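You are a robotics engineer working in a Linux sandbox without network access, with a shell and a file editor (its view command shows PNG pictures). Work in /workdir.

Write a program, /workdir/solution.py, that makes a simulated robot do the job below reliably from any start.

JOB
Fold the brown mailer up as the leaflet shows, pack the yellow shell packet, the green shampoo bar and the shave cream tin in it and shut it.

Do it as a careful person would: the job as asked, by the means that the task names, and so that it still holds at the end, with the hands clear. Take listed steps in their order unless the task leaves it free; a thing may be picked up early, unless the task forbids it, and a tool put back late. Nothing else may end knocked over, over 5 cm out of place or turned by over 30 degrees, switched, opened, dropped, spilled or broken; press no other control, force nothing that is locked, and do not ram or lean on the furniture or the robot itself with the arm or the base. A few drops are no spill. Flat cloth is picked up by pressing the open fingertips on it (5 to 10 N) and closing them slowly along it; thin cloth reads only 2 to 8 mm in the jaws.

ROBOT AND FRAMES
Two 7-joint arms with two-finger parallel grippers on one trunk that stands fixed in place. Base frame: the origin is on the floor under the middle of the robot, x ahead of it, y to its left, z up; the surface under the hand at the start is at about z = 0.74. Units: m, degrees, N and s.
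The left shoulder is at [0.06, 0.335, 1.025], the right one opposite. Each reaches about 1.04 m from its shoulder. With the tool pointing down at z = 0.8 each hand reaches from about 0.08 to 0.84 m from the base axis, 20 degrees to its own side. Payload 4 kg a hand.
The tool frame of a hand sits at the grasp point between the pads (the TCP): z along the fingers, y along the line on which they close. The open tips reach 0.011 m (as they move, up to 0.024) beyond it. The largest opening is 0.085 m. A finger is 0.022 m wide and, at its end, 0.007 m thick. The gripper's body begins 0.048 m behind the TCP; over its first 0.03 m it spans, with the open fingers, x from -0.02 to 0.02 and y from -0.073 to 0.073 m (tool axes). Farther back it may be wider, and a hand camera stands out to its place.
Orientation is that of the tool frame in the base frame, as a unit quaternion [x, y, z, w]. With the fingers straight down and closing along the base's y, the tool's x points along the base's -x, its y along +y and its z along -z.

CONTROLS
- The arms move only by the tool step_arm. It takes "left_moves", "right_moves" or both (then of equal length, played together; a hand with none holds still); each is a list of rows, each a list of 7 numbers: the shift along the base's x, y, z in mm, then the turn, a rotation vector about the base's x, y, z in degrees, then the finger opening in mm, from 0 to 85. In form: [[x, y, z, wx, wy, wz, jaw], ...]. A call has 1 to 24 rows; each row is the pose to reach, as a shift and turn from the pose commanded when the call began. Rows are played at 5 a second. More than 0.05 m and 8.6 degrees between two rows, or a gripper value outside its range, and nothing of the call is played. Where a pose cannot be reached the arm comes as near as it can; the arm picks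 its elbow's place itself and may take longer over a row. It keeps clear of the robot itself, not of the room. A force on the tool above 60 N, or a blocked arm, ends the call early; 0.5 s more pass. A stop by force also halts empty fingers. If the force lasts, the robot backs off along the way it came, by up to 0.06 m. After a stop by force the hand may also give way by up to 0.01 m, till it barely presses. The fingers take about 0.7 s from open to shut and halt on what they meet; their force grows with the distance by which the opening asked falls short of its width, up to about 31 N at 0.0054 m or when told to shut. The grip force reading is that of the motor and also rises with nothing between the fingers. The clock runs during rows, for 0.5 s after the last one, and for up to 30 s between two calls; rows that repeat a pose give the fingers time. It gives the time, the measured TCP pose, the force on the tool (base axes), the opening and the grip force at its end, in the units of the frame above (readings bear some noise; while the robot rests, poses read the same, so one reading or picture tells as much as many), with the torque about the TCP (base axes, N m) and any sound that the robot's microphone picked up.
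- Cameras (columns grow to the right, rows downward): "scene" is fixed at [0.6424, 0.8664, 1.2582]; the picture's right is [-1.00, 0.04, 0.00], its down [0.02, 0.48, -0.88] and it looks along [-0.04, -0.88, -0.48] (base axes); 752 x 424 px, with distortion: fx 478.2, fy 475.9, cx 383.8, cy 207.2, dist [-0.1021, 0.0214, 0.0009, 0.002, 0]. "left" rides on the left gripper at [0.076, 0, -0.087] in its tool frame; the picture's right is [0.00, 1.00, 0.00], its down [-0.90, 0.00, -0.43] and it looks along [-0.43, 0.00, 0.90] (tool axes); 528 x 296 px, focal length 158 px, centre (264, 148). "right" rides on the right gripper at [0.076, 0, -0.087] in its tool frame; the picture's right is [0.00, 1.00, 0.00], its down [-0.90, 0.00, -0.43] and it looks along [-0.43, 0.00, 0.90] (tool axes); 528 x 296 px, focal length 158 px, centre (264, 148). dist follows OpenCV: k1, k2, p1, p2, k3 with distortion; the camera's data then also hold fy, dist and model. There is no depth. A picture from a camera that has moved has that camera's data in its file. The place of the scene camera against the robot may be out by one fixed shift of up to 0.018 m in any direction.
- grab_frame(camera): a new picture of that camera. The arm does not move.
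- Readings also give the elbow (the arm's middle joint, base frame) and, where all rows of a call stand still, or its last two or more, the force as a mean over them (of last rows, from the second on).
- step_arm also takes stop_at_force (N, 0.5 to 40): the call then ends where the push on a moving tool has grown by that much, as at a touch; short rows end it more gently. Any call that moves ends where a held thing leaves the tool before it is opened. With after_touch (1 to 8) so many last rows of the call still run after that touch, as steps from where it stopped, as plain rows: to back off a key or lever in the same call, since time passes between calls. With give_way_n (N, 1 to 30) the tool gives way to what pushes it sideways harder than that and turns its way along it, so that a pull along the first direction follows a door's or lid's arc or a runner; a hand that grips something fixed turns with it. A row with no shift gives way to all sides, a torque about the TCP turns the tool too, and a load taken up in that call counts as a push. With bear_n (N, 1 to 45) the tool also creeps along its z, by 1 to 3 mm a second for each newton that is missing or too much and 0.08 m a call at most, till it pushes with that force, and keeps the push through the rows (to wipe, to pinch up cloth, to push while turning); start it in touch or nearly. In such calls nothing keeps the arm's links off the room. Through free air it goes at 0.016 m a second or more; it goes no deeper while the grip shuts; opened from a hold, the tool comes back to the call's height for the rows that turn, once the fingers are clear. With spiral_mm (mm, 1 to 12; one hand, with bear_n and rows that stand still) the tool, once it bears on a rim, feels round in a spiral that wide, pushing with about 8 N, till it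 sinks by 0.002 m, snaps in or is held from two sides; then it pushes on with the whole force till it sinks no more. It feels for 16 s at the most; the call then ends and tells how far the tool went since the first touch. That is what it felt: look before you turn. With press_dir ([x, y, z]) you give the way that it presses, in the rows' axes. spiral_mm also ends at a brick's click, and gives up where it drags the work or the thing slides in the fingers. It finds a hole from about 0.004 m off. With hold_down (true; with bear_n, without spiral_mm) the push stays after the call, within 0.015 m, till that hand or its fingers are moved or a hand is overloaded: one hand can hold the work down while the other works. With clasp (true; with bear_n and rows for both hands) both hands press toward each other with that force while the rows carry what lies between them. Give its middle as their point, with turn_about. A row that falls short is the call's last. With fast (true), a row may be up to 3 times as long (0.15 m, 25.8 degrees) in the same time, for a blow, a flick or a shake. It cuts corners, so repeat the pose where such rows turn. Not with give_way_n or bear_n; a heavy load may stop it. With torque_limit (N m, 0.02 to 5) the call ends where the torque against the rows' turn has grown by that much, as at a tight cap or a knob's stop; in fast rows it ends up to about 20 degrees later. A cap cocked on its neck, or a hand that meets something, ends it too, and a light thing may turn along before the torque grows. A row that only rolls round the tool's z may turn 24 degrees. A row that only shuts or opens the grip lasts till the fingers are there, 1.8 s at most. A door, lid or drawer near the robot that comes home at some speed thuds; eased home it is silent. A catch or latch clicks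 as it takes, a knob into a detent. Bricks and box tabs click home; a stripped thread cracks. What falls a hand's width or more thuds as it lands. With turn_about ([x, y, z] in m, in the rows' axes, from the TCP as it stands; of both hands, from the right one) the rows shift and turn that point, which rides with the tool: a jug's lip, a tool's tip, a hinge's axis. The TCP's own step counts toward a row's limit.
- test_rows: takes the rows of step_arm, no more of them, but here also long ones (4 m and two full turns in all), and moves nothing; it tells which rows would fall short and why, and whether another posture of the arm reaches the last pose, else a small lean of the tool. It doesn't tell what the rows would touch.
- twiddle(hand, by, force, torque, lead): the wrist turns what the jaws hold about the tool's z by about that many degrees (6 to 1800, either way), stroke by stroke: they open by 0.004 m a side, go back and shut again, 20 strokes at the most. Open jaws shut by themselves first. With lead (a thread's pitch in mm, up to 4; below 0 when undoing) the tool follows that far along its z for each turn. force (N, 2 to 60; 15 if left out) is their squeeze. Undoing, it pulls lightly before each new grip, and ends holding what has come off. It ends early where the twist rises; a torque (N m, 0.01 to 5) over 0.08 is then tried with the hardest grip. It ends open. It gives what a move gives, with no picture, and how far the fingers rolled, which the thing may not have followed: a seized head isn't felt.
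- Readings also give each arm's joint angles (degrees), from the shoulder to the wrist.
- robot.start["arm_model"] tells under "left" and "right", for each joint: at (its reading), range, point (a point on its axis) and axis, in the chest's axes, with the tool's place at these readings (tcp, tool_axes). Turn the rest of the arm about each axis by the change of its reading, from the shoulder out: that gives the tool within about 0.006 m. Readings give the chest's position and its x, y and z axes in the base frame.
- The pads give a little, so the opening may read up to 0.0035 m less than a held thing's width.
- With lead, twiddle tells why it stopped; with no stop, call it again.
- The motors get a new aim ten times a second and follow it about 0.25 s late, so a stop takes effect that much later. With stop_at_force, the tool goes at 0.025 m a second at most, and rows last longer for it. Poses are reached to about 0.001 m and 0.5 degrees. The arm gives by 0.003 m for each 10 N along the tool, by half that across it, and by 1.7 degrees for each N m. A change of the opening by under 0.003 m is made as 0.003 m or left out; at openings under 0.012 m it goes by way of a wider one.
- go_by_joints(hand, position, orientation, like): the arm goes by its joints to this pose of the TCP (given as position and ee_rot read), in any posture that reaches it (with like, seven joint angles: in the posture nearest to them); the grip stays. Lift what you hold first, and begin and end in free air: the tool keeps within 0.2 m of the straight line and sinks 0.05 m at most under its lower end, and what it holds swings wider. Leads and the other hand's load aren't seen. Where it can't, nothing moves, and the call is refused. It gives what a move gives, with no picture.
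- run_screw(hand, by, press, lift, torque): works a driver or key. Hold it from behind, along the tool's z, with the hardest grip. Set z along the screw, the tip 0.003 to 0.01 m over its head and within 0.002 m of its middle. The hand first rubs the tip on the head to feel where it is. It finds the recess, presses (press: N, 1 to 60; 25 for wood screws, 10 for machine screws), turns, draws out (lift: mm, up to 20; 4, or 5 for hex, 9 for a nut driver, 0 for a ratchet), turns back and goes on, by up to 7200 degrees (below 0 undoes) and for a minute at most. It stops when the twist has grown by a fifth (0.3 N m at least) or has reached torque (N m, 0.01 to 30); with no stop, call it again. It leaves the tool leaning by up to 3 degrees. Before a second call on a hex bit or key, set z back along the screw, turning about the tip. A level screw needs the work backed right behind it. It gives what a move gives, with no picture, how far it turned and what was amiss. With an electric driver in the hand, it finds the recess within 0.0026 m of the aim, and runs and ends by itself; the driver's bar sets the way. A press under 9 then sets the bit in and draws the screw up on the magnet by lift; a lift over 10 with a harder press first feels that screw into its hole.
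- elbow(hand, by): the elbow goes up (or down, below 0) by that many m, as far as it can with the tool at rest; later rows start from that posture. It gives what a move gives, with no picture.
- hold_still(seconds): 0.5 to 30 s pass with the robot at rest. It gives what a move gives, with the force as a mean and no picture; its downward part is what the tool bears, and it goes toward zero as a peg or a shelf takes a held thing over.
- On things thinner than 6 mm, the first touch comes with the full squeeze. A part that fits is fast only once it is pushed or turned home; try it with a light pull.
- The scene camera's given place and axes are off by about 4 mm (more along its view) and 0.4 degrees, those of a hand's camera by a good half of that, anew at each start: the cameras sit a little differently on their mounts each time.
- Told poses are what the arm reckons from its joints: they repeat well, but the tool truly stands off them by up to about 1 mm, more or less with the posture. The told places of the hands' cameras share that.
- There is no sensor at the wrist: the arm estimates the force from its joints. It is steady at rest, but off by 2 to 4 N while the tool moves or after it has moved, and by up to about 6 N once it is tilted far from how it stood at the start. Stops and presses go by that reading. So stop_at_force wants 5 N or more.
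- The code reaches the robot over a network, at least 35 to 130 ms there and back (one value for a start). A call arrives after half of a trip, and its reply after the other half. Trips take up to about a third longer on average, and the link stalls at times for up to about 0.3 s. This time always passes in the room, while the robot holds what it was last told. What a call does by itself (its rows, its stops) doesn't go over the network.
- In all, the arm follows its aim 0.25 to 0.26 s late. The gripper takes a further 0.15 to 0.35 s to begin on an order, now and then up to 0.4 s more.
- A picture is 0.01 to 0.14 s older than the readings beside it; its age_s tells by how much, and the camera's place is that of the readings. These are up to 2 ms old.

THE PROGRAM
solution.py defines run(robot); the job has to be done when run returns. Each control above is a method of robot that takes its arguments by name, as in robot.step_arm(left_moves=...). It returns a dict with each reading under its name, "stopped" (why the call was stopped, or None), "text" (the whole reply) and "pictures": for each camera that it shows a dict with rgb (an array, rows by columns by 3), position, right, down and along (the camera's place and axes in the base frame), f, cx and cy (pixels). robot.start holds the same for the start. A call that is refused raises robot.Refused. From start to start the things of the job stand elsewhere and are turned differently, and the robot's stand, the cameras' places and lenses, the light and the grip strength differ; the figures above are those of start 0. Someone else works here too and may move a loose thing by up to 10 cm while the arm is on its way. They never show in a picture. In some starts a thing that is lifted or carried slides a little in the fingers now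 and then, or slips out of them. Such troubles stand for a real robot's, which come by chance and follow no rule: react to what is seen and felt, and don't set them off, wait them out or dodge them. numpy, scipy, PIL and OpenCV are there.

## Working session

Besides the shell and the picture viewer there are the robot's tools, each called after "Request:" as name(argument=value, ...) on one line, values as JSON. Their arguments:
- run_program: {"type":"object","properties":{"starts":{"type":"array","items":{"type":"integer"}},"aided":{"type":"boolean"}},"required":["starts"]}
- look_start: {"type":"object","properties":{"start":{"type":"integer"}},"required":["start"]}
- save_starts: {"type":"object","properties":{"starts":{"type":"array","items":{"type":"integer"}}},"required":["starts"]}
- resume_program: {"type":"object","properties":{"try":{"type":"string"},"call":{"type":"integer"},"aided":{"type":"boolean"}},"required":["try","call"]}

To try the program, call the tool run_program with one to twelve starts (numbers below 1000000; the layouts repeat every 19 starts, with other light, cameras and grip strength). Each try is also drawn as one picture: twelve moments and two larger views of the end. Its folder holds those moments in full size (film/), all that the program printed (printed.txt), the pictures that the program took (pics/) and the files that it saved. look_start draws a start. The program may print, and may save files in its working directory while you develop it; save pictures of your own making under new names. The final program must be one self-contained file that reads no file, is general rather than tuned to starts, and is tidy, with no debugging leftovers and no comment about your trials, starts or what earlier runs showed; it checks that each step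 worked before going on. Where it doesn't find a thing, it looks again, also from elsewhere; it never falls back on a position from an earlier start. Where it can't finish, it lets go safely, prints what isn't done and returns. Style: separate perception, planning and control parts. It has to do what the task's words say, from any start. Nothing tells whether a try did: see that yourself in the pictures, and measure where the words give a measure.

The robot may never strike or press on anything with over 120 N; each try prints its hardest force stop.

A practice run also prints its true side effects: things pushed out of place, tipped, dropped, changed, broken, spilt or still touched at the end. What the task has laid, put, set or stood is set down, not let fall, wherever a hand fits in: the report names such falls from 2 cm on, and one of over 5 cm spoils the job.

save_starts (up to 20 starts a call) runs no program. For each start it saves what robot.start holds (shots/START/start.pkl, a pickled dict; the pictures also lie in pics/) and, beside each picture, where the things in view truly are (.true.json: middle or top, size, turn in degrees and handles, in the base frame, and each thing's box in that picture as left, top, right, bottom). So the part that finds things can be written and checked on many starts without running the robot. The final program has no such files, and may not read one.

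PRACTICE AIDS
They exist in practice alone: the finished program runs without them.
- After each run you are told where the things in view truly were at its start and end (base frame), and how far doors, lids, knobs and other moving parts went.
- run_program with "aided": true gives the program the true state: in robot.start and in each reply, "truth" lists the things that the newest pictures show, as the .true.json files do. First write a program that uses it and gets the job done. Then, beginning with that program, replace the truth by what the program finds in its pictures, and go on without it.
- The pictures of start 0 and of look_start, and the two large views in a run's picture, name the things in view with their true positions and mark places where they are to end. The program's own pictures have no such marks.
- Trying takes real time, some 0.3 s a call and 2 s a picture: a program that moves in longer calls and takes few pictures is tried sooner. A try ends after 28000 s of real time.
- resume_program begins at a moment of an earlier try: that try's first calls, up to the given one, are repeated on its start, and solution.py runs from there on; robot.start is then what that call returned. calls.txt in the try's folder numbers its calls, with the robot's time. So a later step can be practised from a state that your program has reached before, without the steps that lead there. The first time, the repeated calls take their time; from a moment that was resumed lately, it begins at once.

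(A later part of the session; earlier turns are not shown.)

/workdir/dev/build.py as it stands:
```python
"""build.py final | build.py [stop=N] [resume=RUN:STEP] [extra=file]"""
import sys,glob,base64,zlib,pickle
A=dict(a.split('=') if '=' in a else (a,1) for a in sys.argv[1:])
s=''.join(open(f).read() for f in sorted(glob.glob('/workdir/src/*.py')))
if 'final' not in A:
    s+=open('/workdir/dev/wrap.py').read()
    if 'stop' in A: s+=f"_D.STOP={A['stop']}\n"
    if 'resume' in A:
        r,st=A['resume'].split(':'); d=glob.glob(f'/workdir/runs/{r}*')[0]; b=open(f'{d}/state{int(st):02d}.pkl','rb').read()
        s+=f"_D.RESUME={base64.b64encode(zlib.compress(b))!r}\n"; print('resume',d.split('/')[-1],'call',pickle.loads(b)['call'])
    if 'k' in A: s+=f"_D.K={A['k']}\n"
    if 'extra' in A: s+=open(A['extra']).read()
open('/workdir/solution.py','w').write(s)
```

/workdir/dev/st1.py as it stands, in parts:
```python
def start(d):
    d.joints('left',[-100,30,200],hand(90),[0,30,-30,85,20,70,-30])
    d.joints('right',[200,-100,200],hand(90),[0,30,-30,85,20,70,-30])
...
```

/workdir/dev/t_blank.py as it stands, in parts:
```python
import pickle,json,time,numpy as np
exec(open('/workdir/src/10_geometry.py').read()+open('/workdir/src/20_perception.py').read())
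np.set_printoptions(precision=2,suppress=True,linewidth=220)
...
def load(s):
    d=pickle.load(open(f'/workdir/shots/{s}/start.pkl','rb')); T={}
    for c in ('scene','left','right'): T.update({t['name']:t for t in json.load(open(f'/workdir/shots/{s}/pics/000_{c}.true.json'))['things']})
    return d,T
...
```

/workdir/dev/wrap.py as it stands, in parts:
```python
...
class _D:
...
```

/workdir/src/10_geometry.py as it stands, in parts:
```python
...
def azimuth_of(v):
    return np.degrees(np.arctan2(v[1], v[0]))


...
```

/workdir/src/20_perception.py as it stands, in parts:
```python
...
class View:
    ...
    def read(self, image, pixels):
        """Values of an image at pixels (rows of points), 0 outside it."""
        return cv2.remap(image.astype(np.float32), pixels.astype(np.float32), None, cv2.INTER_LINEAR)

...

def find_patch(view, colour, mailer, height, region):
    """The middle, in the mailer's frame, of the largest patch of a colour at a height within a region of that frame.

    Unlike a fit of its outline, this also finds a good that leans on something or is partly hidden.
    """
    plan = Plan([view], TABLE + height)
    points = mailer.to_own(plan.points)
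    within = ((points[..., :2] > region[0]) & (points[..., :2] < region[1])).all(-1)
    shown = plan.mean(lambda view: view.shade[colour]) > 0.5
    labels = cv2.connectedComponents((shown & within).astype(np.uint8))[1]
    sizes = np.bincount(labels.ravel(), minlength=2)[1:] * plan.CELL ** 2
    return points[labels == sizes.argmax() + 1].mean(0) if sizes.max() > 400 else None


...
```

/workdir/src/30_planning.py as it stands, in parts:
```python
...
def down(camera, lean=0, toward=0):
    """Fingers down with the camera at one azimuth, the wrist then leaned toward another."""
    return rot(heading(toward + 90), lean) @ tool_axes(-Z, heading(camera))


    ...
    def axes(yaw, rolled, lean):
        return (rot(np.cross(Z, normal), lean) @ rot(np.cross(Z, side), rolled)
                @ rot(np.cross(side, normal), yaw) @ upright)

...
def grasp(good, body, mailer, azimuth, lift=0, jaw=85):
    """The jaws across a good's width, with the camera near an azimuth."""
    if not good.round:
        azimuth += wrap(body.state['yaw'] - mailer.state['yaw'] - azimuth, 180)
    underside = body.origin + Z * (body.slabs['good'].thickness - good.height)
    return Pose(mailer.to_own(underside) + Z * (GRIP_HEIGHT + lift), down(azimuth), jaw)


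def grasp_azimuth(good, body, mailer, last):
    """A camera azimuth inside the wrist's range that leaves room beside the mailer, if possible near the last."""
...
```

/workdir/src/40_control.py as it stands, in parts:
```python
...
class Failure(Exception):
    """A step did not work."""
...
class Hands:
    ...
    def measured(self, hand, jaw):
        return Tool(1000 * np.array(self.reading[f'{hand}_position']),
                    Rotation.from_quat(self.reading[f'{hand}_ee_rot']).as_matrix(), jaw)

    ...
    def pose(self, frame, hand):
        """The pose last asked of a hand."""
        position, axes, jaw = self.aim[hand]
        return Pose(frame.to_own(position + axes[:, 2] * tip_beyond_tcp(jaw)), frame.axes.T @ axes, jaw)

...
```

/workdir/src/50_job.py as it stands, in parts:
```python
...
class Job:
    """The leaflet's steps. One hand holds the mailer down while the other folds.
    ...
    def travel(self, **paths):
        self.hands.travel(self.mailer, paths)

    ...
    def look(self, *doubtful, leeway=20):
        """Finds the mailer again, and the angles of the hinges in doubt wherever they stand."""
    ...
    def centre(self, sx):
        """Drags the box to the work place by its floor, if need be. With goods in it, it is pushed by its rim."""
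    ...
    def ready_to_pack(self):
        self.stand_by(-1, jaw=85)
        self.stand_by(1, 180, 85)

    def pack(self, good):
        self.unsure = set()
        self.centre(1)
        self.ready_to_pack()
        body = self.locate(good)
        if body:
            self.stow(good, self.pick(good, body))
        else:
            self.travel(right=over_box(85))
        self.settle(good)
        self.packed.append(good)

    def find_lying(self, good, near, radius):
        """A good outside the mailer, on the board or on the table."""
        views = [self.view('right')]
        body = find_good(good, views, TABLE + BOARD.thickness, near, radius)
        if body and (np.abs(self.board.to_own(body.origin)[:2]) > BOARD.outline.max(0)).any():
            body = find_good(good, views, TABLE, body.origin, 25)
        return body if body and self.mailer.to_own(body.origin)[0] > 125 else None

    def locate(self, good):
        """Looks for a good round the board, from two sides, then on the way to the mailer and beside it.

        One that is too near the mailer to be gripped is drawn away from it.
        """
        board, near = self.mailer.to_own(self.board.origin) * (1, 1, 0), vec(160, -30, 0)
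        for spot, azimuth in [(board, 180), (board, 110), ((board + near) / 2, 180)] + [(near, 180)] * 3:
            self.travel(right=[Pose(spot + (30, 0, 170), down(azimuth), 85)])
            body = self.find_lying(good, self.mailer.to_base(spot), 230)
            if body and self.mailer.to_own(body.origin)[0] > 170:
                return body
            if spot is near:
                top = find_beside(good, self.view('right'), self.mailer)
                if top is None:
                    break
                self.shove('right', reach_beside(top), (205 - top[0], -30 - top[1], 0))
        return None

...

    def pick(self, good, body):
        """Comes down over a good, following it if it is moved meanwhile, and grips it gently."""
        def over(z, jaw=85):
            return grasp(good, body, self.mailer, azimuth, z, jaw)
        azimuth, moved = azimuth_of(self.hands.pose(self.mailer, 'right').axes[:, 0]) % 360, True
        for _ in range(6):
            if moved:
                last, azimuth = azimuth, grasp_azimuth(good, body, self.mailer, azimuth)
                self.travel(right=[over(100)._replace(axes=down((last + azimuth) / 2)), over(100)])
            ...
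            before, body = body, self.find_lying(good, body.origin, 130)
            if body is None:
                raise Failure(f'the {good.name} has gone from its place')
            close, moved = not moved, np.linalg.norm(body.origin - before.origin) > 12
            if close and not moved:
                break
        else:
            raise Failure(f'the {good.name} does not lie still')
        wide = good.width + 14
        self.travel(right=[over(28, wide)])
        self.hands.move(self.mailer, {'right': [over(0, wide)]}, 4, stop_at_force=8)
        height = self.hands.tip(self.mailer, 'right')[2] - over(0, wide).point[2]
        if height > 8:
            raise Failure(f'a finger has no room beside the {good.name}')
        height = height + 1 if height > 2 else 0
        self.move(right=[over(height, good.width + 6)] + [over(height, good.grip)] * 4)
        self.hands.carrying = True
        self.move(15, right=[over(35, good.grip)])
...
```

```bash
cd /workdir; cat src/30_planning.py
```

```text
# ======================================================================================
# Planning: fingertip paths in the mailer's frame. sx is -1 for its left side and 1 for its
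# right, sy is -1 for its front and 1 for its back.
# ======================================================================================

# point is the place of the middle between the fingertips, shifted by offset along the tool's axes.
Pose = namedtuple('Pose', 'point axes jaw offset', defaults=(vec(0, 0, 0),))
# Poses that are passed in one go, with so many mm and degrees to a row.
Stroke = namedtuple('Stroke', 'poses speed turn', defaults=(40, 8))

HALF = CARD / 2
RIM = 74.0
SHOULDER = vec(60, 335)
ARM_POSTURE = [0, 30, -30, 85, 20, 70, -30]


def at(x, y, z, axes, jaw=0):
    return Pose(vec(x, y, z), axes, jaw)


def shifted(pose, x, y, z):
    return pose._replace(point=pose.point + vec(x, y, z))


def outward(sx):
    return 90 - 90 * sx


def tool_axes(fingers, camera):
    return np.column_stack([camera, np.cross(fingers, camera), fingers])


def down(camera, lean=0, toward=0):
    """Fingers down with the camera at one azimuth, the wrist then leaned toward another."""
    return rot(heading(toward + 90), lean) @ tool_axes(-Z, heading(camera))


def slanted(camera, *wrist):
    """As down, with the wrist in a given direction from the fingertips."""
    return down(camera, np.degrees(np.arccos(unit(wrist)[2])), azimuth_of(wrist))


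def standoff(axes, normal, fingers=(-1, 1)):
    """How far the ends of the shut fingers stand out from their middle against a face's normal."""
    corners = [(x, finger * y, z) for x in (-PAD_HALF, PAD_HALF) for finger in fingers
               for y, z in ((0, 0), (PAD, 0), (FINGER, -6.5))]
    return (-(corners @ axes.T) @ normal).max()


def against(point, normal, axes, gap=0.0):
    """Shut fingers on the face of a panel whose middle plane passes the point."""
    return Pose(point + normal * (HALF + gap + standoff(axes, normal)), axes, 0)


def finger_against(point, normal, axes, finger, jaw, gap=0.0):
    """One finger of an open hand on the face of a panel; finger is its sign along the tool's y."""
    tip = point + normal * (HALF + gap + standoff(axes, normal, [finger]))
    return Pose(tip, axes, jaw, Y * finger * jaw / 2)


def finger_toward(axes, direction):
    return 1 if axes[:, 1] @ direction > 0 else -1


def end_wall(sy, angle, radius, x):
    """A point of the front or back wall at a fold angle, and the normal of its outer face."""
    c, s = cos_sin(angle)
    return vec(x, sy * (FLOOR_Y + radius * c), HALF + radius * s), vec(0, sy * s, -c)


def side_wall(sx, angle, radius, y=0):
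    c, s = cos_sin(angle)
    return vec(sx * (FLOOR_X + radius * c), y, HALF + radius * s), vec(sx * s, 0, -c)


def lid_plane(angle):
    """The lid's hinge, the direction along the lid and its inner normal, at a fold angle."""
    c, s = cos_sin(angle)
    return vec(0, 60, 72.5), vec(0, -s, c), vec(0, -c, -s)


def tuck_flap(lid, tuck, radius, x):
    hinge, along, _ = lid_plane(lid)
    _, flap, inner = lid_plane(lid + tuck)
    return hinge + along * LID + flap * radius + X * x, -inner


def lookout(index):
    """Poses in the base frame from which the two cameras survey the table."""
    x, y, z, azimuth = ((500, 0, 200, 0), (600, -100, 260, 0), (450, 0, 280, 60))[index]
    return {'left': at(x, y + 250, z, down(azimuth), 85), 'right': at(x - 30, y - 170, z, down(azimuth), 85)}


def beside(sx, azimuth, jaw=14, distance=240):
    """A hand upright and clear of the mailer, on its own side."""
    return at(sx * distance, -30, 130, down(azimuth), jaw)


def walls_closed(mailer):
    return min(mailer.state['left wall'], mailer.state['right wall']) > 70


def overview(sx, mailer):
    """A view from above while flaps lie on the table, and after that from the side, which takes in the lid."""
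    if walls_closed(mailer):
        return at(240 * sx, -40, 170, down(outward(sx), 25, outward(sx)), 85)
    return at(200 * sx, -70, 210, down(90 + 45 * sx), 85)


def floor_hold(sx):
    """The way down between the walls to the floor, with the wrist leaning away from the other arm."""
    on_floor = at(46 * sx, -4, 12, down(outward(sx), 8, outward(sx)), 14)
    return [shifted(on_floor, 100 * sx, -26, 100), shifted(on_floor, 10 * sx, -20, 85),
            shifted(on_floor, 7 * sx, -4, 55), on_floor]


def rim_hold(sx):
    on_rim = at(102 * sx, -18, 82, down(outward(sx), 25, outward(sx)), 60)
    return [shifted(on_rim, 100 * sx, -2, 45), shifted(on_rim, 15 * sx, 0, 22), on_rim]


def clearance(mailer, board):
    """The least distance between the board and those parts of the mailer that are near the table."""
    points = mailer.edge_points()
    beyond = np.abs(board.to_own(points[points[:, 2] < TABLE + 60])[:, :2]) - BOARD.outline.max(0)
    return (np.linalg.norm(np.maximum(beyond, 0), axis=1) + np.minimum(beyond.max(1), 0)).min()


def work_place(mailer, board, table_edge):
    """Square to the robot, where both hands reach the flaps still to be folded and have room beside the board.

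    While the lid lies flat, the blank stays near the table's edge, clear of what stands behind it.
    """
    ys = np.arange(225, 400, 5)
    xs, room, yaw, shape = np.interp(ys, (230, 300), (474, 445)), 25, mailer.state['yaw'], mailer
    if mailer.state['back'] < 70:
        xs = np.clip(table_edge + 240, 444, np.maximum(xs - 16, 444))
        room, yaw, shape = 16, -90, mailer.copy(dict.fromkeys(mailer.slabs, 0.0))
    elif walls_closed(mailer):
        room = 140
    places = [vec(max(x, table_edge + 100), y, yaw) for x, y in zip(xs, ys)]
    return next((place for place in places if clearance(shape.copy(zip(PLACE, place)), board) > room), places[-1])


def slide_grips(places, table_edge):
    """A spot for each hand on flat panels, far apart, on the table and within reach at all places."""
    spots = [(133, 0), (205, 0), (120, 95), (50, 95)]
    if places[0].state['front'] < 10:
        spots += [(120, -92), (50, -95)]
    spots = [vec(sx * x, y, 0) for sx in SIDE for x, y in spots] + [vec(x, 190, 0) for x in (-50, 50)]

    def usable(sx):
        tracks = [np.array([place.to_base(spot) for place in places]) for spot in spots]
        reaches = [np.linalg.norm(track[:, :2] - SHOULDER * (1, -sx), axis=1) for track in tracks]
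        return [(spot, track) for spot, track, reach in zip(spots, tracks, reaches)
                if track[:, 0].min() > table_edge + 50 and 290 < reach.min() and reach.max() < 700]

    def worth(left, right, gap):
        return min(np.linalg.norm(left - right), 260) + 0.3 * min(gap, 260) - 0.3 * np.linalg.norm(left + right)
    pairs = [(left, right, (left_track - right_track)[:, 1].min())
             for left, left_track in usable(-1) for right, right_track in usable(1)]
    pairs = [pair for pair in pairs if pair[2] > 160]
    return dict(zip(SIDE.values(), max(pairs, key=lambda pair: worth(*pair)))) if pairs else None


def slide_route(mailer, goal, board):
    """Places (x, y, yaw) through which the mailer slides to the goal without sweeping the board."""
    start = vec(*(mailer.state[name] for name in PLACE))
    change = vec(*(goal - start)[:2], wrap(goal[2] - start[2]))

    def route(bulge):
        return [start + change * t + Y * bulge * np.sin(np.pi * t) ** 0.5 for t in np.linspace(0, 1, 9)[1:-1]]

    def room(bulge):
        return min(clearance(mailer.copy(zip(PLACE, place)), board) for place in route(bulge))
    bulge = next((bulge for bulge in range(0, 100, 10) if room(bulge) > 18), 100)
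    return [mailer.copy(zip(PLACE, place)) for place in route(bulge) + [start + change]]


def slide_stretch(mailer, goal, board, table_edge):
    """The longest first part of the way to the goal that one pair of grips can do, and these grips."""
    places = slide_route(mailer, goal, board)
    for count in range(len(places), 0, -1):
        grips = slide_grips([mailer] + places[:count], table_edge)
        if grips:
            return places[:count], grips
    return None, None


def pry(edge, azimuth, side, radius, jaw, overlap, roll, advance=0, last_roll=0, last_lean=35):
    """Gets a fingertip under the edge of a flap that lies flat on the table.

    One fingertip is pressed against the edge and lifts it by friction as the hand rolls over the
    other, which lies toward side. A small turn puts that other one into the gap, and the hand
    leans back over it. Returns the pose over the edge and the strokes from there.
    """
    normal, edge, span = heading(azimuth), vec(*edge, 0), jaw + PAD
    upright, swing = down(azimuth + 180), np.degrees(2.6 / span)
    lifter = vec(PAD_HALF, -finger_toward(upright, side) * span / 2, 0)
    wedge = vec(PAD_HALF, -lifter[1], -span * np.tan(np.radians(roll)))
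    corners = np.array([(x, y, 0) for x in (-PAD_HALF, PAD_HALF) for y in (-jaw / 2 - PAD, jaw / 2 + PAD)])

    def axes(yaw, rolled, lean):
        return (rot(np.cross(Z, normal), lean) @ rot(np.cross(Z, side), rolled)
                @ rot(np.cross(side, normal), yaw) @ upright)

    def skimming(tool, offset):
        return -((corners - offset) @ tool.T)[:, 2].min()

    def lifted(depth, z):
        return edge - normal * (depth + radius - np.sqrt(radius ** 2 - z ** 2)) + Z * z
    level = axes(swing, 0, 0)
    push = [Pose(edge + normal * gap, level, jaw, lifter) for gap in (4, -overlap)]
    lift = []
    for t in np.linspace(0, 1, 7):
        tool = axes(swing, roll * t, 5 * t * t)
        lift.append(Pose(lifted(overlap + advance * t, skimming(tool, lifter)), tool, jaw, lifter))
    tool = axes(0, roll, 5)
    gap = lift[-1].point + tool @ (wedge - lifter)
    swap = [lift[-1]._replace(axes=tool), Pose(gap - normal * advance / 4, axes(-swing, roll, 7), jaw, wedge)]
    lean = []
    for t in np.linspace(0, 1, 7)[1:]:
        tool = axes(-1.5 * swing, roll + (last_roll - roll) * t, 7 + (last_lean - 7) * t)
        z = max(gap[2], 0.5 + skimming(tool, wedge))
        lean.append(Pose(lifted(overlap * (1 - t / 2) + 1.25 * advance, z) + side * span, tool, jaw, wedge))
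    ready = Pose(edge + normal * 6 + Z * 5, level, jaw, lifter)
    return ready, [Stroke(push, 4), Stroke(lift, 3, 1.5), Stroke(swap, 40, 2), Stroke(lean, 40, 4)]


def before_front(angle):
    """The right hand before the front wall at some angle.

    It leans toward the robot as far as there is room for the wrist, and aside to keep off the left shoulder.
    """
    return rot(X, np.interp(angle, (15, 65, 150), (21, 30, 37))) @ down(90, 12, 0)


def raise_front(overlap):
    """From flat to 65 degrees."""
    ready, strokes = pry((22, -FLOOR_Y - WALL), 270, X, WALL, 30, overlap, 12, last_roll=12, last_lean=20)
    under = strokes[-1].poses[-1]
    poses = [Pose(under.point + vec(0, 3, 6), before_front(0), 0, vec(PAD_HALF, 0, under.offset[2] - 3))]
    for angle in (30, 40, 52):
        point, normal = end_wall(-1, angle, WALL, 50)
        poses.append(Pose(point + normal * HALF, before_front(angle), 0, vec(PAD_HALF, 0, -13)))
    return ready, strokes + [Stroke(poses + [push_front(65)])]


def push_front(angle):
    return against(*end_wall(-1, angle, 60, 35), before_front(angle))


def carry_back(angle, lean=70):
    """The back wall and lid at an angle, with the tuck flap's left edge lying on the fingers."""
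    point, normal = end_wall(1, angle, 207, -TUCK_X)
    c, s = cos_sin(angle)
    thickness = FINGER * s + PAD_HALF * abs(c) / cos_sin(lean)[1]
    return Pose(point + normal * (HALF + thickness), down(0, lean, 180), 0, -22 * Z)


def raise_back(overlap):
    """From flat to 50 degrees."""
    ready, strokes = pry((-TUCK_X, 283), 180, -Y, 1e4, 20, overlap, 13, advance=4)
    poses = [carry_back(angle, lean) for angle, lean in ((12, 50), (22, 60), (35, 68), (50, 70))]
    return ready, strokes + [Stroke(poses, 40, 5)]


def push_end(sy, angle, x=None, radius=60):
    """The left hand on the outside of the front or back wall."""
    if sy > 0:
        axes, middle = slanted(0, -0.35, 0.42, 0.84), 0
    else:
        axes, middle = slanted(0, -0.5, np.interp(angle, (90, 140), (0.05, -0.2)), 0.84), -20
    return against(*end_wall(sy, angle, radius, middle if x is None else x), axes)


def from_side(sx, lean, back=0, twist=0):
    """The wrist leaning out to one side and by some degrees back, the camera on top but twisted toward the lid."""
    return down(outward(-sx) + sx * (back - twist), lean, outward(sx) + sx * back)


def ear_lookout(sx):
    """The way to a low view of the ears. The wrist leans away from the robot first, so that it stays bent."""
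    return [at(225 * sx, -15, 100, slanted(90 + 50 * sx, 0.3 * sx, 0.3, 0.9)),
            at(200 * sx, 0, 70, slanted(90 + 70 * sx, 0.6 * sx, 0.25, 0.75)),
            at(190 * sx, 0, 45, from_side(sx, 45, 0, 15))]


def push_ear(sx, sy, angle, gap=0):
    """A hand that reaches in low from the side, on the outer face of an ear."""
    c, s = cos_sin(angle)
    back = sy * np.interp(angle, (0, 130, 160), (12, 0, -6))
    if sy > 0:
        axes, radius = from_side(sx, 60, back), 29
    else:
        axes = from_side(sx, np.interp(angle, (-40, 90), (46, 55)), back, 42)
        radius = np.interp(angle, (-40, 40), (46, 29))
    return against(vec(sx * (EAR_X + radius * c), sy * (60 - radius * s), 16), vec(sx * s, sy * c, 0), axes, gap)


def fold_ear(sx, sy, angle):
    """The way round or over an ear that stands at an angle, the stroke that folds it and the way out."""
    start = int(np.clip(angle + 9, -40, 60))
    if sy > 0:
        ready = push_ear(sx, sy, start, 22)
        way_in = [at(185 * sx, 90, 38, from_side(sx, 55, 4, 10)),
                  shifted(ready, 56 * sx, 20, 15)._replace(axes=from_side(sx, 58, 6)), shifted(ready, 20 * sx, 14, 4)]
    else:
        ready = shifted(push_ear(sx, sy, start), 0, -32, 0)
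        way_in = [at(170 * sx, -40, 85, from_side(sx, 45, 5, 35)),
                  shifted(ready, 14 * sx, 0, 70)._replace(axes=from_side(sx, 45, -3, 42)),
                  shifted(ready, 4 * sx, 0, 25)]
    stroke = [push_ear(sx, sy, step) for step in (*range(start, 130, 20), 135, 150, 160)]
    clear = push_ear(sx, sy, 80, 6)
    away = shifted(clear, 65 * sx, 0, 15)._replace(axes=from_side(sx, 55, 4 * sy, 25))
    return way_in + [ready], stroke, [push_ear(sx, sy, step) for step in (140, 120, 100)] + [clear, away]


def nudge_end(sy):
    """The left hand reaches round the end of the front or back wall and nudges it upright."""
    axes = from_side(-1, 60, 14) if sy > 0 else from_side(-1, 46, -6, 42)
    ready, upright = (against(*end_wall(sy, angle, 36, -78), axes) for angle in (68, 97))
    way = [shifted(ready, -85, -10 * sy, 12)._replace(axes=from_side(-1, 50, 4 * sy, 25)), shifted(ready, -40, 0, 5)]
    return way + [ready] + [upright] * 4 + [ready] + way[::-1]


def push_side(sx, angle, radius):
    return against(*side_wall(sx, angle, radius), from_side(sx, 45))


def raise_side(sx, overlap):
    """From flat to 55 degrees."""
    length = CHAIN_END - FLOOR_X
    ready, strokes = pry((sx * CHAIN_END, -11), outward(sx), Y, length, 15, overlap, 17, advance=2)
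    poses = []
    for angle, depth in ((12, 12), (20, 16), (32, 18), (45, 20)):
        point, normal = side_wall(sx, angle, length)
        poses.append(Pose(point + normal * HALF, from_side(sx, 45), 0, vec(PAD_HALF, 0, -depth)))
    return ready, strokes + [Stroke(poses + [push_side(sx, 55, 120)], 40, 5)]


ROLL_Y = -8
WALL_FACE = FLOOR_X + 2.5


def astride(sx, lean=0):
    """Jaws across a side wall, with the camera tipped away from the lid."""
    return rot(X, 18) @ down(90, lean, outward(sx))


def rolling(sx, angle, radius, lean, jaw=None):
    """One finger on the inner wall as it is rolled over by an angle, the other outside the upright side wall."""
    (c, s), (strip_c, strip_s) = cos_sin(angle), cos_sin(min(angle, 90))
    point = vec(sx * (FLOOR_X - STRIP * strip_s - radius * s), ROLL_Y, HALF + WALL + STRIP * strip_c + radius * c)
    axes, normal = astride(sx, lean), vec(sx * c, 0, s)
    finger = finger_toward(axes, -sx * X)
    if jaw is None:
        jaw = (WALL_FACE - sx * finger_against(point, normal, axes, finger, 0).point[0]) / cos_sin(lean)[0]
    return finger_against(point, normal, axes, finger, jaw)


def roll_over(sx):
    """From the hand behind the upright side wall to the inner wall just past level."""
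    climb_up = [against(*side_wall(sx, 90, 90, ROLL_Y), from_side(sx, 40)),
                against(*side_wall(sx, 90, 95, ROLL_Y), astride(sx, 35))]
    over = ((0, 16, 35, 15), (25, 16, 35, 22), (50, 15, 30, 29), (75, 15, 25, 31), (95, 15, 20), (110, 16, 15))
    return [Stroke(climb_up), Stroke([rolling(sx, *step) for step in over], 6)]


def retake_roll(sx, wall):
    """The way onto a rolled side wall that has sprung out to an angle, and the stroke that rights it."""
    def behind(angle):
        axes = astride(sx, np.interp(angle, (60, 90), (28, 20)))
        return finger_against(*side_wall(sx, angle, 60, ROLL_Y), axes, finger_toward(axes, sx * X), 54)
    ready = shifted(behind(wall), 12 * sx, 0, 0)
    return ([shifted(ready, 20 * sx, 0, 85), shifted(ready, 6 * sx, 0, 45)],
            Stroke([ready] + [behind(angle) for angle in np.linspace(wall, 90, 5)], 8))


def roll_down(sx):
    return Stroke([rolling(sx, *step) for step in ((122, 22, 10), (132, 32, 5), (142, 45, 0), (152, 54, 0))], 6)


def pinch_wall(sx, z, jaw, span=None):
    """Jaws on both faces of a side wall, placed as if the outer one touched at the opening span."""
    return at(sx * (WALL_FACE - (span or jaw) / 2), ROLL_Y, z, astride(sx), jaw)


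def lock_tabs(sx):
    """Pinches the double wall low down, so that the tabs slide along the floor, and draws them into their slots."""
    return [Stroke([pinch_wall(sx, 14, 36), pinch_wall(sx, 10, 30)], 4),
            Stroke([pinch_wall(sx, 10, 24)] + [pinch_wall(sx, 11, 20)] * 2, 4),
            Stroke([pinch_wall(sx, 11, 14, 16)] * 3, 4),
            Stroke([pinch_wall(sx, 12, 0, 12)] * 5, 4),
            Stroke([pinch_wall(sx, 5, 0, 11)] * 3, 2),
            Stroke([pinch_wall(sx, 10, 24, 10)] * 4, 4)]


def over_strip(sx):
    """The way up out of the pinch, to shut fingers just over the top of the side wall."""
    ready = at(93 * sx, -3, 86, astride(sx))
    return [at(95 * sx, -12, 88, astride(sx), 24)] + [shifted(ready, 0, -6, 4)] * 2 + [ready]


GRIP_HEIGHT = 3.0


def grasp(good, body, mailer, azimuth, lift=0, jaw=85):
    """The jaws across a good's width, with the camera near an azimuth."""
    if not good.round:
        azimuth += wrap(body.state['yaw'] - mailer.state['yaw'] - azimuth, 180)
    underside = body.origin + Z * (body.slabs['good'].thickness - good.height)
    return Pose(mailer.to_own(underside) + Z * (GRIP_HEIGHT + lift), down(azimuth), jaw)


def grasp_azimuth(good, body, mailer, last):
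    """A camera azimuth inside the wrist's range that leaves room beside the mailer, if possible near the last."""
    across = (body.state['yaw'] - mailer.state['yaw']) % 180
    options = np.arange(0, 181, 45) if good.round else across + vec(-180, 0, 180)
    edges, balls = mailer.to_own(mailer.edge_points()), hand_balls(85)

    def worth(azimuth):
        point, axes = grasp(good, body, mailer, azimuth)[:2]
        centres = point + (balls[:, :3] - Z * tip_beyond_tcp(85)) @ axes.T
        room = (np.linalg.norm(edges[:, None] - centres, axis=-1) - balls[:, 3]).min()
        return min(room, 30) - abs(azimuth - last) / 20
    return max(options[(options > -35) & (options < 225)], key=worth)


def carry_low(start):
    """From a pose over the board round the mailer's wing to its side, just above the other goods."""
    (x, y, _), azimuth = start.point, (azimuth_of(start.axes[:, 0]) + 80) % 360 - 80
    out = 290 if y > -10 else min(max(x, 200), 290)
    return [start, at(max(x, out), y, 46, start.axes, start.jaw),
            at(out, -10, 46, down((azimuth + 225) / 2), start.jaw), at(200, -30, 46, down(225), start.jaw)]


def over_box(jaw):
    """From beside the mailer to above its middle, the jaws along its length and the camera away from the lid."""
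    return [at(195, -30, 110, down(225), jaw), at(80, -20, 110, down(270), jaw), at(0, -8, 110, down(270), jaw)]


def lower_in(pile, slide, jaw):
    """Down onto a pile, with a good that has slid toward the camera by so much."""
    steps = ((0, 88), (0, 70), (4, pile + 12), (4, max(pile - 12, 0)))
    return [at(0, y + slide, z, down(270), jaw) for y, z in steps]


def reach_beside(top):
    """The way to shut fingers over a good that lies against the right wall."""
    over = at(max(top[0], 122), min(top[1], 10), 62, from_side(1, 25))
    return [shifted(over, 50, 0, 60), over]


def reach_inside(sx, top):
    """The way to shut fingers over a good in the mailer."""
    over = at(np.clip(top[0], -58, 58), np.clip(top[1], -10, 6), 62, down(outward(sx), 8, outward(sx)))
    return [at(146 * sx, -30, 112, over.axes), shifted(over, 5 * sx, -12, 40), over]


def inward_shift(good, top, lowest):
    """How a good has to move to leave room for the wings and the tuck flap, or to carry the others if it is lowest."""
    side, front = 10 if lowest else 46, np.max(good.outline) - 52
    if abs(top[0]) < side and top[1] > front:
        return None
    return vec(np.clip(top[0], 8 - side, side - 8), max(top[1], front + 7), top[2]) - top


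def grip_tuck(lid, angle, reach, jaw):
    """The left hand level beside the lid, its jaws across the tuck flap."""
    return Pose(tuck_flap(lid, angle, 35, -reach)[0], rot(X, lid + angle) @ tool_axes(X, -Z), jaw)


def fold_wing(sx, lid):
    """The front finger swings the wing round, then both pinch it against the lid.

    Returns the pose to start from, the strokes up to the pinch and the way out, which ends with a view of the wing.
    """
    axes, jaw = down(outward(sx), 65, outward(sx)), 46
    hinge, along, inner = lid_plane(lid)
    root, front = hinge + along * 48 + X * sx * LID_X, finger_toward(axes, -Y)

    def swung(angle, gap=0):
        c, s = cos_sin(angle)
        return finger_against(root + 38 * (X * sx * c + inner * s), X * sx * s - inner * c, axes, front, jaw, gap)

    def pinched(depth, opening, slack=0):
        return Pose(root - X * sx * depth - inner * (HALF + slack), axes, opening, -Y * front * opening / 2)
    strokes = [Stroke([swung(angle) for angle in range(0, 91, 15)], 8),
               Stroke([pinched(15, jaw, 7), pinched(30, jaw - 4, 3)], 8),
               Stroke([pinched(32, opening) for opening in (32, 22, 16, 12, 12)])]
    way_out = [pinched(32, 20), pinched(30, 40, 3)] + [pinched(depth, jaw, 7) for depth in (30, 10, -15, -80)]
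    return swung(0, 15), strokes, [Stroke(way_out, 15), Stroke([shifted(way_out[-1], 0, -90, 0)] * 3)]


def shut_lid(lid, tuck):
    """One fingertip on the lid and one on the tuck flap steer the flap in behind the front wall.

    Returns the pose to start from and the strokes from there.
    """
    x, axes = 20, down(180, 28, 0)

    def on_tuck(lid_angle, tuck_angle, radius, gap=0, jaw=62):
        point, normal = tuck_flap(lid_angle, tuck_angle, radius, x)
        return Pose(point + normal * (HALF + gap) + Y * jaw / 2, axes, jaw, -X * PAD_HALF)

    def on_both(lid_angle, tuck_angle, setback, radius, gap=0):
        hinge, along, inner = lid_plane(lid_angle)
        rear = hinge + along * (LID - setback) - inner * HALF + X * x
        point, normal = tuck_flap(lid_angle, tuck_angle, radius, x)
        front = point + normal * (HALF + gap)
        span = rear - front
        return Pose((rear + front) / 2, rot(X, azimuth_of(span[1:])) @ axes, np.linalg.norm(span), -X * PAD_HALF)
    bent = min(lid + 12, 48)
    bend = [on_tuck(lid, tuck, 33), on_tuck((lid + bent) / 2, 85, 35), on_tuck(bent, 102, 36)]
    lower = ((12, 102, 14, 36), (22, 104, 20, 37), (35, 108, 26, 38), (48, 113, 30, 38))
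    enter = ((56, 113, 30, 38), (64, 112, 30, 36), (70, 107, 30, 32), (74, 100, 28, 28, 8), (82, 95, 25, 18, 20),
             (88, 90, 22, 8, 30))
    return on_tuck(lid, tuck, 33, 15), [Stroke(bend + [on_both(*step) for step in lower if step[0] >= bent], 8),
                                        Stroke([on_both(*step) for step in enter], 5)]
```

```bash
cd /workdir; python3 - <<'E'
p='src/50_job.py'; s=open(p).read()
old=s[s.index("    def pick(self, good, body):"):s.index("        wide = good.width + 14\n")]
new='''    def hover(self, good, body):
        """Brings the open jaws over a good. Returns the camera's azimuth."""
        last = camera_azimuth(self.hands.pose(self.mailer, 'right'))
        azimuth = grasp_azimuth(good, body, self.mailer, last)
        above = grasp(good, body, self.mailer, azimuth, 100)
        self.travel(right=[above._replace(axes=down((last + azimuth) / 2)), above])
        return azimuth

    def approach(self, good, body):
        """Comes down over a good, following it if it is moved meanwhile. Returns it and the camera's azimuth.

        One that does not show from right above it is looked for again from elsewhere.
        """
        for _ in range(4):
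            before, azimuth = body, self.hover(good, body)
            body = self.find_lying(good, before.origin, 130)
            if same_place(before, body):
                self.travel(right=[grasp(good, body, self.mailer, azimuth, 40)])
                body = self.find_lying(good, before.origin, 130)
            if same_place(before, body):
                return body, azimuth
            if body is None:
                body = self.locate(good)
                if body is None:
                    raise Failure(f'the {good.name} has gone from its place')
                if same_place(before, body):
                    return body, self.hover(good, body)
        raise Failure(f'the {good.name} does not lie still')

    def pick(self, good, body):
        """Grips a good gently and lifts it."""
        def over(z, jaw):
            return grasp(good, body, self.mailer, azimuth, z, jaw)
        body, azimuth = self.approach(good, body)
'''
s=s.replace(old,new)
s=s.replace('''        self.centre(1)
        self.ready_to_pack()
        body = self.locate(good)
''','''        self.centre(1)
        body = self.locate(good)
''')
s=s.replace('''        """
        board, near = self.mailer.to_own''','''        """
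        self.ready_to_pack()
        board, near = self.mailer.to_own''')
open(p,'w').write(s)
p='src/30_planning.py'; s=open(p).read()
s=s.replace('''def carry_low(start):
    """From a pose over the board round the mailer's wing to its side, just above the other goods."""
    (x, y, _), azimuth = start.point, (azimuth_of(start.axes[:, 0]) + 80) % 360 - 80
''','''def camera_azimuth(pose):
    """The azimuth of the right hand's camera, counted within the wrist's range."""
    return (azimuth_of(pose.axes[:, 0]) + 80) % 360 - 80


def carry_low(start):
    """From a pose over the board round the mailer's wing to its side, just above the other goods."""
    (x, y, _), azimuth = start.point, camera_azimuth(start)
''')
open(p,'w').write(s)
p='src/20_perception.py'; s=open(p).read()
s=s.replace('''def find_patch(view''','''def same_place(before, body):
    return body is not None and np.linalg.norm(body.origin - before.origin) < 12


def find_patch(view''',1)
open(p,'w').write(s)
E
grep -n "== 12" runs/049_start22/log.txt | head; python3 -c "
import pickle;d=pickle.load(open('runs/049_start22/state12.pkl','rb'));print(d['call'],d['packed'],d['holds'].keys())"; sed -n '605,625p' runs/049_start22/calls.txt | cut -c1-150
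```

```text
291:== 12 pack the shave cream tin (call 583, 481s real)
329:== 12 pack the shave cream tin (call 622, 529s real)
356:== 12 pack the shave cream tin (call 648, 564s real)
383:== 12 pack the shave cream tin (call 674, 599s real)
583 ['yellow shell packet', 'green shampoo bar'] dict_keys([])
605 1111.1 s grab_frame
606 1113.7 s step_arm
607 1115.3 s step_arm
608 1117.4 s hold_still
609 1117.5 s grab_frame
610 1118.8 s step_arm
611 1120.2 s step_arm
612 1121.4 s step_arm
613 1122.6 s step_arm
614 1124.0 s step_arm
615 1125.3 s step_arm
616 1126.9 s step_arm
617 1128.3 s step_arm
618 1130.2 s step_arm
619 1135.6 s step_arm
620 1139.1 s step_arm
621 1139.2 s grab_frame
622 1139.3 s grab_frame
623 1141.3 s step_arm
624 1144.7 s step_arm
625 1146.6 s step_arm
```

```bash
cd /workdir; sed "s/^_D.DROPS=.*/_D.DROPS={'white':[55]}/" dev/drop.py > tmp/drop2.py; cat >> tmp/drop2.py <<'E'
_pack=Job.pack; _D.synced=False
def _spack(s,good):
    if not _D.synced:
        _D.synced=True; s.hands.aim={h:s.hands.measured(h,85) for h in s.hands.arms}; s.look(leeway=np.inf)
    return _pack(s,good)
Job.pack=_spack
E
python3 dev/build.py resume=049_start22:12 extra=tmp/drop2.py
```

```text
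resume 049_start22 call 583
```

Request:
resume_program(try="049_start22", call=622, aided=true)

```text
start 22: the program ran to its end; ended at 1459 s after 175 calls; force stops 0; side effects: kit bar was dropped, not set down; kit tin was dropped, not set down; green shampoo bar was let fall 10 cm into its place; shave cream tin was let fall 8 cm into its place; picture: runs/050_start22/film.png
truly, at the start (base frame, m): brown mailer middle [0.435, 0.073, 0.741], turned -133.0 degrees; yellow shell packet middle [0.391, -0.268, 0.756], turned 56.0 degrees; brown mailer inside top [0.438, 0.07, 0.743], turned -133.0 degrees; green shampoo bar middle [0.458, -0.313, 0.756], turned 56.0 degrees; shave cream tin middle [0.524, -0.358, 0.756], turned 56.0 degrees; brown goods board middle [0.458, -0.313, 0.744], turned 56.0 degrees; brown mailer front wall middle [0.366, 0.137, 0.741], turned to 0.0 degrees (shut 90.0, open 0.0); brown mailer left outer wall middle [0.526, 0.171, 0.741], turned to -0.0 degrees (shut 90.0, open 0.0); brown mailer back wall middle [0.504, 0.009, 0.741], turned to -0.0 degrees (shut 90.0, open 0.0); brown mailer left front ear middle [0.449, 0.225, 0.741], turned to -0.0 degrees (shut 90.0, open 0.0); brown mailer right lid wing middle [0.495, -0.138, 0.741], turned to 0.0 degrees (shut 90.0, open 0.0); brown mailer left back ear middle [0.586, 0.099, 0.741], turned to 0.0 degrees (shut 90.0, open 0.0); brown mailer left wall top middle [0.553, 0.2, 0.741], turned to 0.0 degrees (shut 90.0, open 0.0); brown mailer right outer wall middle [0.344, -0.025, 0.741], turned to -0.0 degrees (shut 90.0, open 0.0); brown mailer right front ear middle [0.284, 0.048, 0.741], turned to -0.0 degrees (shut 90.0, open 0.0); brown mailer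 left inner wall middle [0.579, 0.228, 0.741], turned to 0.0 degrees (shut 90.0, open 0.0)
truly, at the end (base frame, m): brown mailer middle [0.467, 0.228, 0.741], turned -92.0 degrees; brown mailer right wall top middle [0.464, 0.133, 0.812], turned to 92.0 degrees (shut 90.0, open 0.0); brown mailer right outer wall middle [0.464, 0.13, 0.777], turned to 89.6 degrees (shut 90.0, open 0.0); brown mailer right lid wing middle [0.466, 0.144, 0.784], turned to 97.3 degrees (shut 90.0, open 0.0); brown mailer right inner wall middle [0.464, 0.137, 0.777], turned to 87.4 degrees (shut 90.0, open 0.0); brown mailer left wall top middle [0.47, 0.323, 0.812], turned to 94.6 degrees (shut 90.0, open 0.0); brown mailer left outer wall middle [0.471, 0.327, 0.777], turned to 89.6 degrees (shut 90.0, open 0.0); brown mailer left lid wing middle [0.471, 0.311, 0.784], turned to 97.7 degrees (shut 90.0, open 0.0); brown mailer lid middle [0.467, 0.228, 0.81], turned to 91.2 degrees (shut 90.0, open 0.0); brown mailer front wall middle [0.408, 0.23, 0.777], turned to 89.3 degrees (shut 90.0, open 0.0); brown mailer tuck flap middle [0.411, 0.23, 0.776], turned to 88.4 degrees (shut 90.0, open 0.0); brown mailer back wall middle [0.526, 0.226, 0.777], turned to 91.1 degrees (shut 90.0, open 0.0); teal t-shirt middle [0.61, 0.643, 0.772], its own corners (two of the hem, then the upper outer ends) [[0.615, 0.564, 0.741], [0.607, 0.636, 0.741], [0.709, 0.693, 0.741], [0.534, 0.588, 0.741]], the middle of its top edge [0.633, 0.727, 0.745], 20% lying open; brown goods board middle [0.458, -0.313, 0.744], turned 56.0 degrees
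truly, parts that move: brown mailer front wall turns from 90 (shut) to 0 (open) degrees: 0 at the start, 0 to 89.5 on the way, 89.3 at the end; brown mailer left outer wall turns from 90 (shut) to 0 (open) degrees: -0 at the start, -0 to 89.7 on the way, 89.6 at the end; brown mailer back wall turns from 90 (shut) to 0 (open) degrees: -0 at the start, -0 to 91.1 on the way, 91.1 at the end; brown mailer left front ear turns from 90 (shut) to 0 (open) degrees: -0 at the start, -0 to 89.5 on the way, 89.5 at the end; brown mailer right lid wing turns from 90 (shut) to 0 (open) degrees: 0 at the start, 0 to 166.7 on the way, 97.3 at the end; brown mailer left back ear turns from 90 (shut) to 0 (open) degrees: 0 at the start, 0 to 89.5 on the way, 89.5 at the end; brown mailer left wall top turns from 90 (shut) to 0 (open) degrees: 0 at the start, 0 to 94.7 on the way, 94.6 at the end; brown mailer right outer wall turns from 90 (shut) to 0 (open) degrees: -0 at the start, -0 to 90.3 on the way, 89.6 at the end
Trying to pack the shave cream tin: dropped on purpose.
The mailer is folded, packed and shut.
```

```bash
cd /workdir; cut -c1-170 runs/050_start22/log.txt | grep -v "^#[0-9]* [0-9]*s [lr]:\[-\?2[34][0-9] -[23][0-9] 1[23][0-9]\]" | head -150
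```

```text
== 12 pack the shave cream tin (call 585, 0s real)
 L1 ag0.96 n423 err [-1.9 0.8 0.]
#593 1156s r:[566 9 170] F[1 -2 0] w85 [-1.9 0.8 0.] 
 L2 white None None 180
#595 1160s r:[567 10 170] F[-1 -3 -1] w85 [-1.9 0.8 0.] 
 L3 white None None 180
#597 1162s r:[378 -11 170] F[0 -1 -1] w85 [-1.9 0.8 0.] 
 L4 white [400.9 -13.5 763.5] [-0.9 1.5 -8. 16.6] 180
 L5 white [399.5 -11.5 755.5] [0.5 -0.5 0. 16.2] 180
#599 1165s r:[239 -59 103] F[0 -4 0] w85 [-1.9 0.8 0.] 
 L6 white None None 180
#605 1173s r:[566 8 170] F[0 -3 -1] w85 [-1.9 0.8 0.] 
 L7 white None None 180
#607 1176s r:[566 9 170] F[0 -2 -1] w85 [-1.9 0.8 0.] 
 L8 white None None 180
#609 1179s r:[378 -11 170] F[0 -1 1] w85 [-1.9 0.8 0.] 
 L9 white [401. -13.4 763.5] [-1. 1.4 -8. 15.3] 180
 L10 white [399.5 -11.5 755.5] [0.5 -0.5 0. 14.9] 180
#611 1182s r:[239 -59 103] F[0 -2 1] w85 [-1.9 0.8 0.] 
#612 1183s r:[239 -59 31] F[0 -3 1] w68 [-1.9 0.8 0.] 
#613 1186s r:[239 -59 2] F[1 -3 0] w68 [-1.9 0.8 0.] 
#614 1187s r:[239 -59 4] F[-1 -2 1] w54 [-1.9 0.8 0.] 
#615 1188s r:[239 -59 39] F[-1 -2 0] w54 [-1.9 0.8 0.] 
#616 1191s r:[199 -30 47] F[-2 -1 0] w54 [-1.9 0.8 0.] 
 L11 ag0.77 n136 err [0.8 0.4 -0.2]
#620 ! heard: thud
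DROP white 55
 goods yellow[-10. 7. 11.] t0 y-0 green[40. -4. 11.] t0 y-0 white[47. -16. 27.] t180 y-73
#622 1198s r:[55 -16 112] F[0 -1 0] w61 [0.8 0.4 -0.2] 
FAIL dropped on purpose
#624 1201s l:[-238 -30 200] F[0 0 -1] w85 [0.8 0.4 -0.2] 
#625 1202s l:[-239 5 230] F[-1 0 0] w85 [0.8 0.4 -0.2] 
#626 1203s r:[55 -16 112] F[-1 -2 0] w71 [0.8 0.4 -0.2] 
#627 1205s r:[55 -16 182] F[-1 -2 -1] w71 [0.8 0.4 -0.2] 
#628 1206s r:[54 14 212] F[0 -1 0] w71 [0.8 0.4 -0.2] 
#634 1221s l:[-239 -40 170] F[1 -1 0] w85 r:[240 -40 170] F[1 -3 1] w85 [0.8 0.4 -0.2] 
 L12 ag0.98 n418 err [-1.7 0.7 0.]
== 12 pack the shave cream tin (call 636, 62s real)
#642 elbow right
#643 1240s r:[566 8 170] F[-3 -2 -1] w85 [-1.7 0.7 0.] 
 L13 white None None 180
#645 1243s r:[567 9 170] F[-2 -1 1] w85 [-1.7 0.7 0.] 
 L14 white None None 180
#647 1246s r:[378 -10 170] F[-1 -2 0] w85 [-1.7 0.7 0.] 
 L15 white None None 180
#649 1248s r:[190 -30 170] F[1 -1 0] w85 [-1.7 0.7 0.] 
 L16 white [449.6 183.8 763.5] [0.4 -2.8 11. -75.3] 180
 L17 white [450.3 185.7 755.5] [-0.3 -4.7 19. -75.7] 180
 beside None
 goods yellow[-13. 7. 11.] t0 y0 green[38. -4. 11.] t0 y0 white[45. -16. 27.] t180 y-73
#652 1252s r:[0 -8 111] F[0 -3 0] w85 [-1.7 0.7 0.] 
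 inside [49.3 -11.6 19.]
 goods yellow[-13. 7. 11.] t0 y0 green[38. -4. 11.] t0 y0 white[45. -16. 27.] t180 y-73
#654 1256s r:[195 -30 109] F[-2 -4 0] w85 [-1.7 0.7 0.] 
#660 1272s l:[-117 -18 104] F[-1 -1 -1] w60 [-1.7 0.7 0.] 
 L18 ag0.94 n171 err [-1.3 0.6 -0.3]
#663 1274s l:[-102 -19 82] F[-1 1 1] w60 [-1.3 0.6 -0.3] 
#664 1276s l:[-102 -18 72] F[-1 1 3] w60 [-1.3 0.6 -0.3] 
#665 1277s l:[-102 -18 72] F[1 -1 24] w61 [-1.3 0.6 -0.3] 
#666 1278s l:[-102 -18 72] F[-2 -1 24] w62 [-1.3 0.6 -0.3] 
#667 1281s r:[49 -10 62] F[-1 -2 0] w0 [-1.3 0.6 -0.3] 
#668 1283s r:[50 -11 36] F[-1 -2 0] w0 [-1.3 0.6 -0.3] 
#669 1284s r:[49 -10 36] F[1 -2 9] w0 [-1.3 0.6 -0.3] 
#670 1286s r:[39 -9 36] F[3 -3 8] w0 [-1.3 0.6 -0.3] 
#671 1288s r:[146 -32 108] F[0 -3 1] w0 [-1.3 0.6 -0.3] 
#672 ! stopped in row 3 (left hand): the held thing left the tool; 
#673 1291s l:[-202 -21 126] F[-2 -1 1] w60 [-1.3 0.6 -0.3] 
#679 1309s r:[0 -8 110] F[0 -1 0] w85 [-1.3 0.6 -0.3] 
 inside [31.9 -23.7 52.]
 goods yellow[-18. 7. 11.] t0 y-1 green[37. -4. 11.] t0 y-0 white[35. -14. 27.] t180 y-73
#681 1312s r:[195 -30 111] F[0 -2 0] w85 [-1.3 0.6 -0.3] 
== 13 fold the tuck flap in (call 681, 138s real)
#687 1326s r:[116 -18 104] F[1 -2 4] w61 [-1.3 0.6 -0.3] 
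 L19 ag0.91 n267 err [-0.6 0.5 0.1]
#690 1328s r:[102 -18 82] F[0 -1 2] w61 [-0.6 0.5 0.1] 
#691 1330s r:[102 -18 71] F[0 -2 3] w61 [-0.6 0.5 0.1] 
#692 1332s r:[101 -17 70] F[3 -4 20] w62 [-0.6 0.5 0.1] 
#693 1334s r:[101 -17 70] F[-1 -1 24] w62 [-0.6 0.5 0.1] 
#695 1339s l:[-170 66 222] F[-1 2 4] w40 j6=114 [-0.6 0.5 0.1] 
 L20 ag0.93 n178 err [1.2 0.5 -0.1]
#698 1341s l:[-100 76 221] F[0 -1 3] w40 [0.2 0.5 -0.1] 
#699 1344s l:[-56 77 222] F[0 1 5] w3 [0.2 0.5 -0.1] LID-6
#701 1350s l:[-56 40 173] F[3 -1 5] w3 [0.2 0.5 -0.1] LW-11 LID-4 T119
#703 1358s l:[-169 42 202] F[0 0 1] w35 [0.2 0.5 -0.1] LW-1 T67
 L21 ag0.80 n262 err [0.1 0.9 -0.1] T66/67.2
== 14 fold the left wing in (call 705, 205s real)
#706 1362s l:[-185 121 132] F[-2 1 3] w46 [0.1 0.9 -0.1] 
 L22 ag0.85 n293 err [0.3 0.4 0.]
#709 1364s l:[-125 118 118] F[0 0 3] w46 [0.3 0.4 0.] 
#710 1367s l:[-94 50 124] F[-3 1 2] w46 [0.3 -0.6 0.] LW83 LID1
#711 1370s l:[-57 48 120] F[-2 1 0] w42 [0.3 -0.6 0.] LW137 LID-3
#712 1371s l:[-55 60 120] F[-1 0 1] w11 [0.3 -0.6 0.] LW168 LID-4
#714 1379s l:[-168 50 119] F[-2 -1 3] w46 [0.3 -0.6 0.] LW98
#715 1380s l:[-167 -40 119] F[-2 0 3] w46 [0.3 -0.6 0.] 
 L23 ag0.80 n216 err [1. -0. -0.4] LW98/97.9
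== 15 fold the right wing in (call 717, 246s real)
#718 ! stopped in row 3 (right hand): the held thing left the tool;
#719 1384s r:[202 -20 127] F[0 -2 0] w60 [1. -0. -0.4] 
#724 1396s l:[-117 -18 104] F[-2 1 0] w60 [1. -0. -0.4] 
 L24 ag0.80 n214 err [-1. -0.1 -0.5]
#727 1398s l:[-102 -18 82] F[0 0 0] w60 [-1. -0.1 -0.5] 
#728 1400s l:[-103 -17 72] F[-2 1 3] w60 [-1. -0.1 -0.5] 
#729 1401s l:[-102 -17 71] F[-2 -1 24] w62 [-1. -0.1 -0.5] 
#730 1402s l:[-102 -18 71] F[0 0 24] w62 [-1. -0.1 -0.5] 
#731 1406s r:[186 118 133] F[1 -3 1] w46 [-1. -0.1 -0.5] 
 L25 ag0.80 n249 err [-1. 0.5 -0.3] RO98/89.6
#734 1408s r:[125 118 119] F[0 -2 3] w46 [-1. 0.5 -0.3] 
#735 1411s r:[93 48 123] F[3 -2 1] w46 [-1. 0.5 -0.3] RW82 LID2
#736 1414s r:[57 46 120] F[3 -3 1] w44 [-1. 0.5 -0.3] RW133 LID-2 B91
#737 1415s r:[55 57 121] F[1 -4 4] w11 [-1. 0.5 -0.3] RW167
#739 1423s r:[167 49 120] F[0 -2 2] w46 [-1. 0.5 -0.3] RW97
#740 1425s r:[167 -42 120] F[2 -2 2] w46 [-1. 0.5 -0.3] 
 L26 ag0.91 n224 err [-1. 0.7 -0.1] RO99/89.6 RW99/97.4
== 16 shut the lid (call 742, 303s real)
#744 1432s r:[110 67 234] F[0 -2 1] w61 [-1. 0.7 -0.1] 
 L27 ag0.99 n240 err [-1.1 0.2 -0.4] RO99/89.6
#747 1434s r:[10 75 221] F[0 -1 1] w61 [-1.1 0.2 -0.4] 
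#748 1439s r:[10 -24 128] F[0 -4 4] w41 j6=8 [-1.1 0.2 -0.4] LID45 T110
#749 1443s r:[10 -59 79] F[-1 0 3] w55 [-1.1 0.2 -0.4] LID86 T94
#750 1446s r:[10 -55 68] F[1 0 15] w56 j6=13 [-1.1 0.2 -0.4] LID91 T88
#751 1448s r:[11 -61 98] F[0 -3 0] w55 [-1.1 0.2 -0.4] 
#752 1451s r:[152 -75 143] F[-1 -2 0] w85 [-1.1 0.2 -0.4] 
#753 ! stopped in row 3 (left hand): the held thing left the tool; 
#754 1454s l:[-202 -20 127] F[-1 1 2] w60 [-1.1 0.2 -0.4] 
 L28 ag0.95 n155 err [-1.8 0.5 0.5] LID92/91.2 RO99/89.6
END 355s real [467. 228. -92.] RW97 LW98 RT92 LT95 RO90 LO90 RI87 LI85 RBE90 LID91 T88 F89 B91 LFE90 LBE90 RFE90
```

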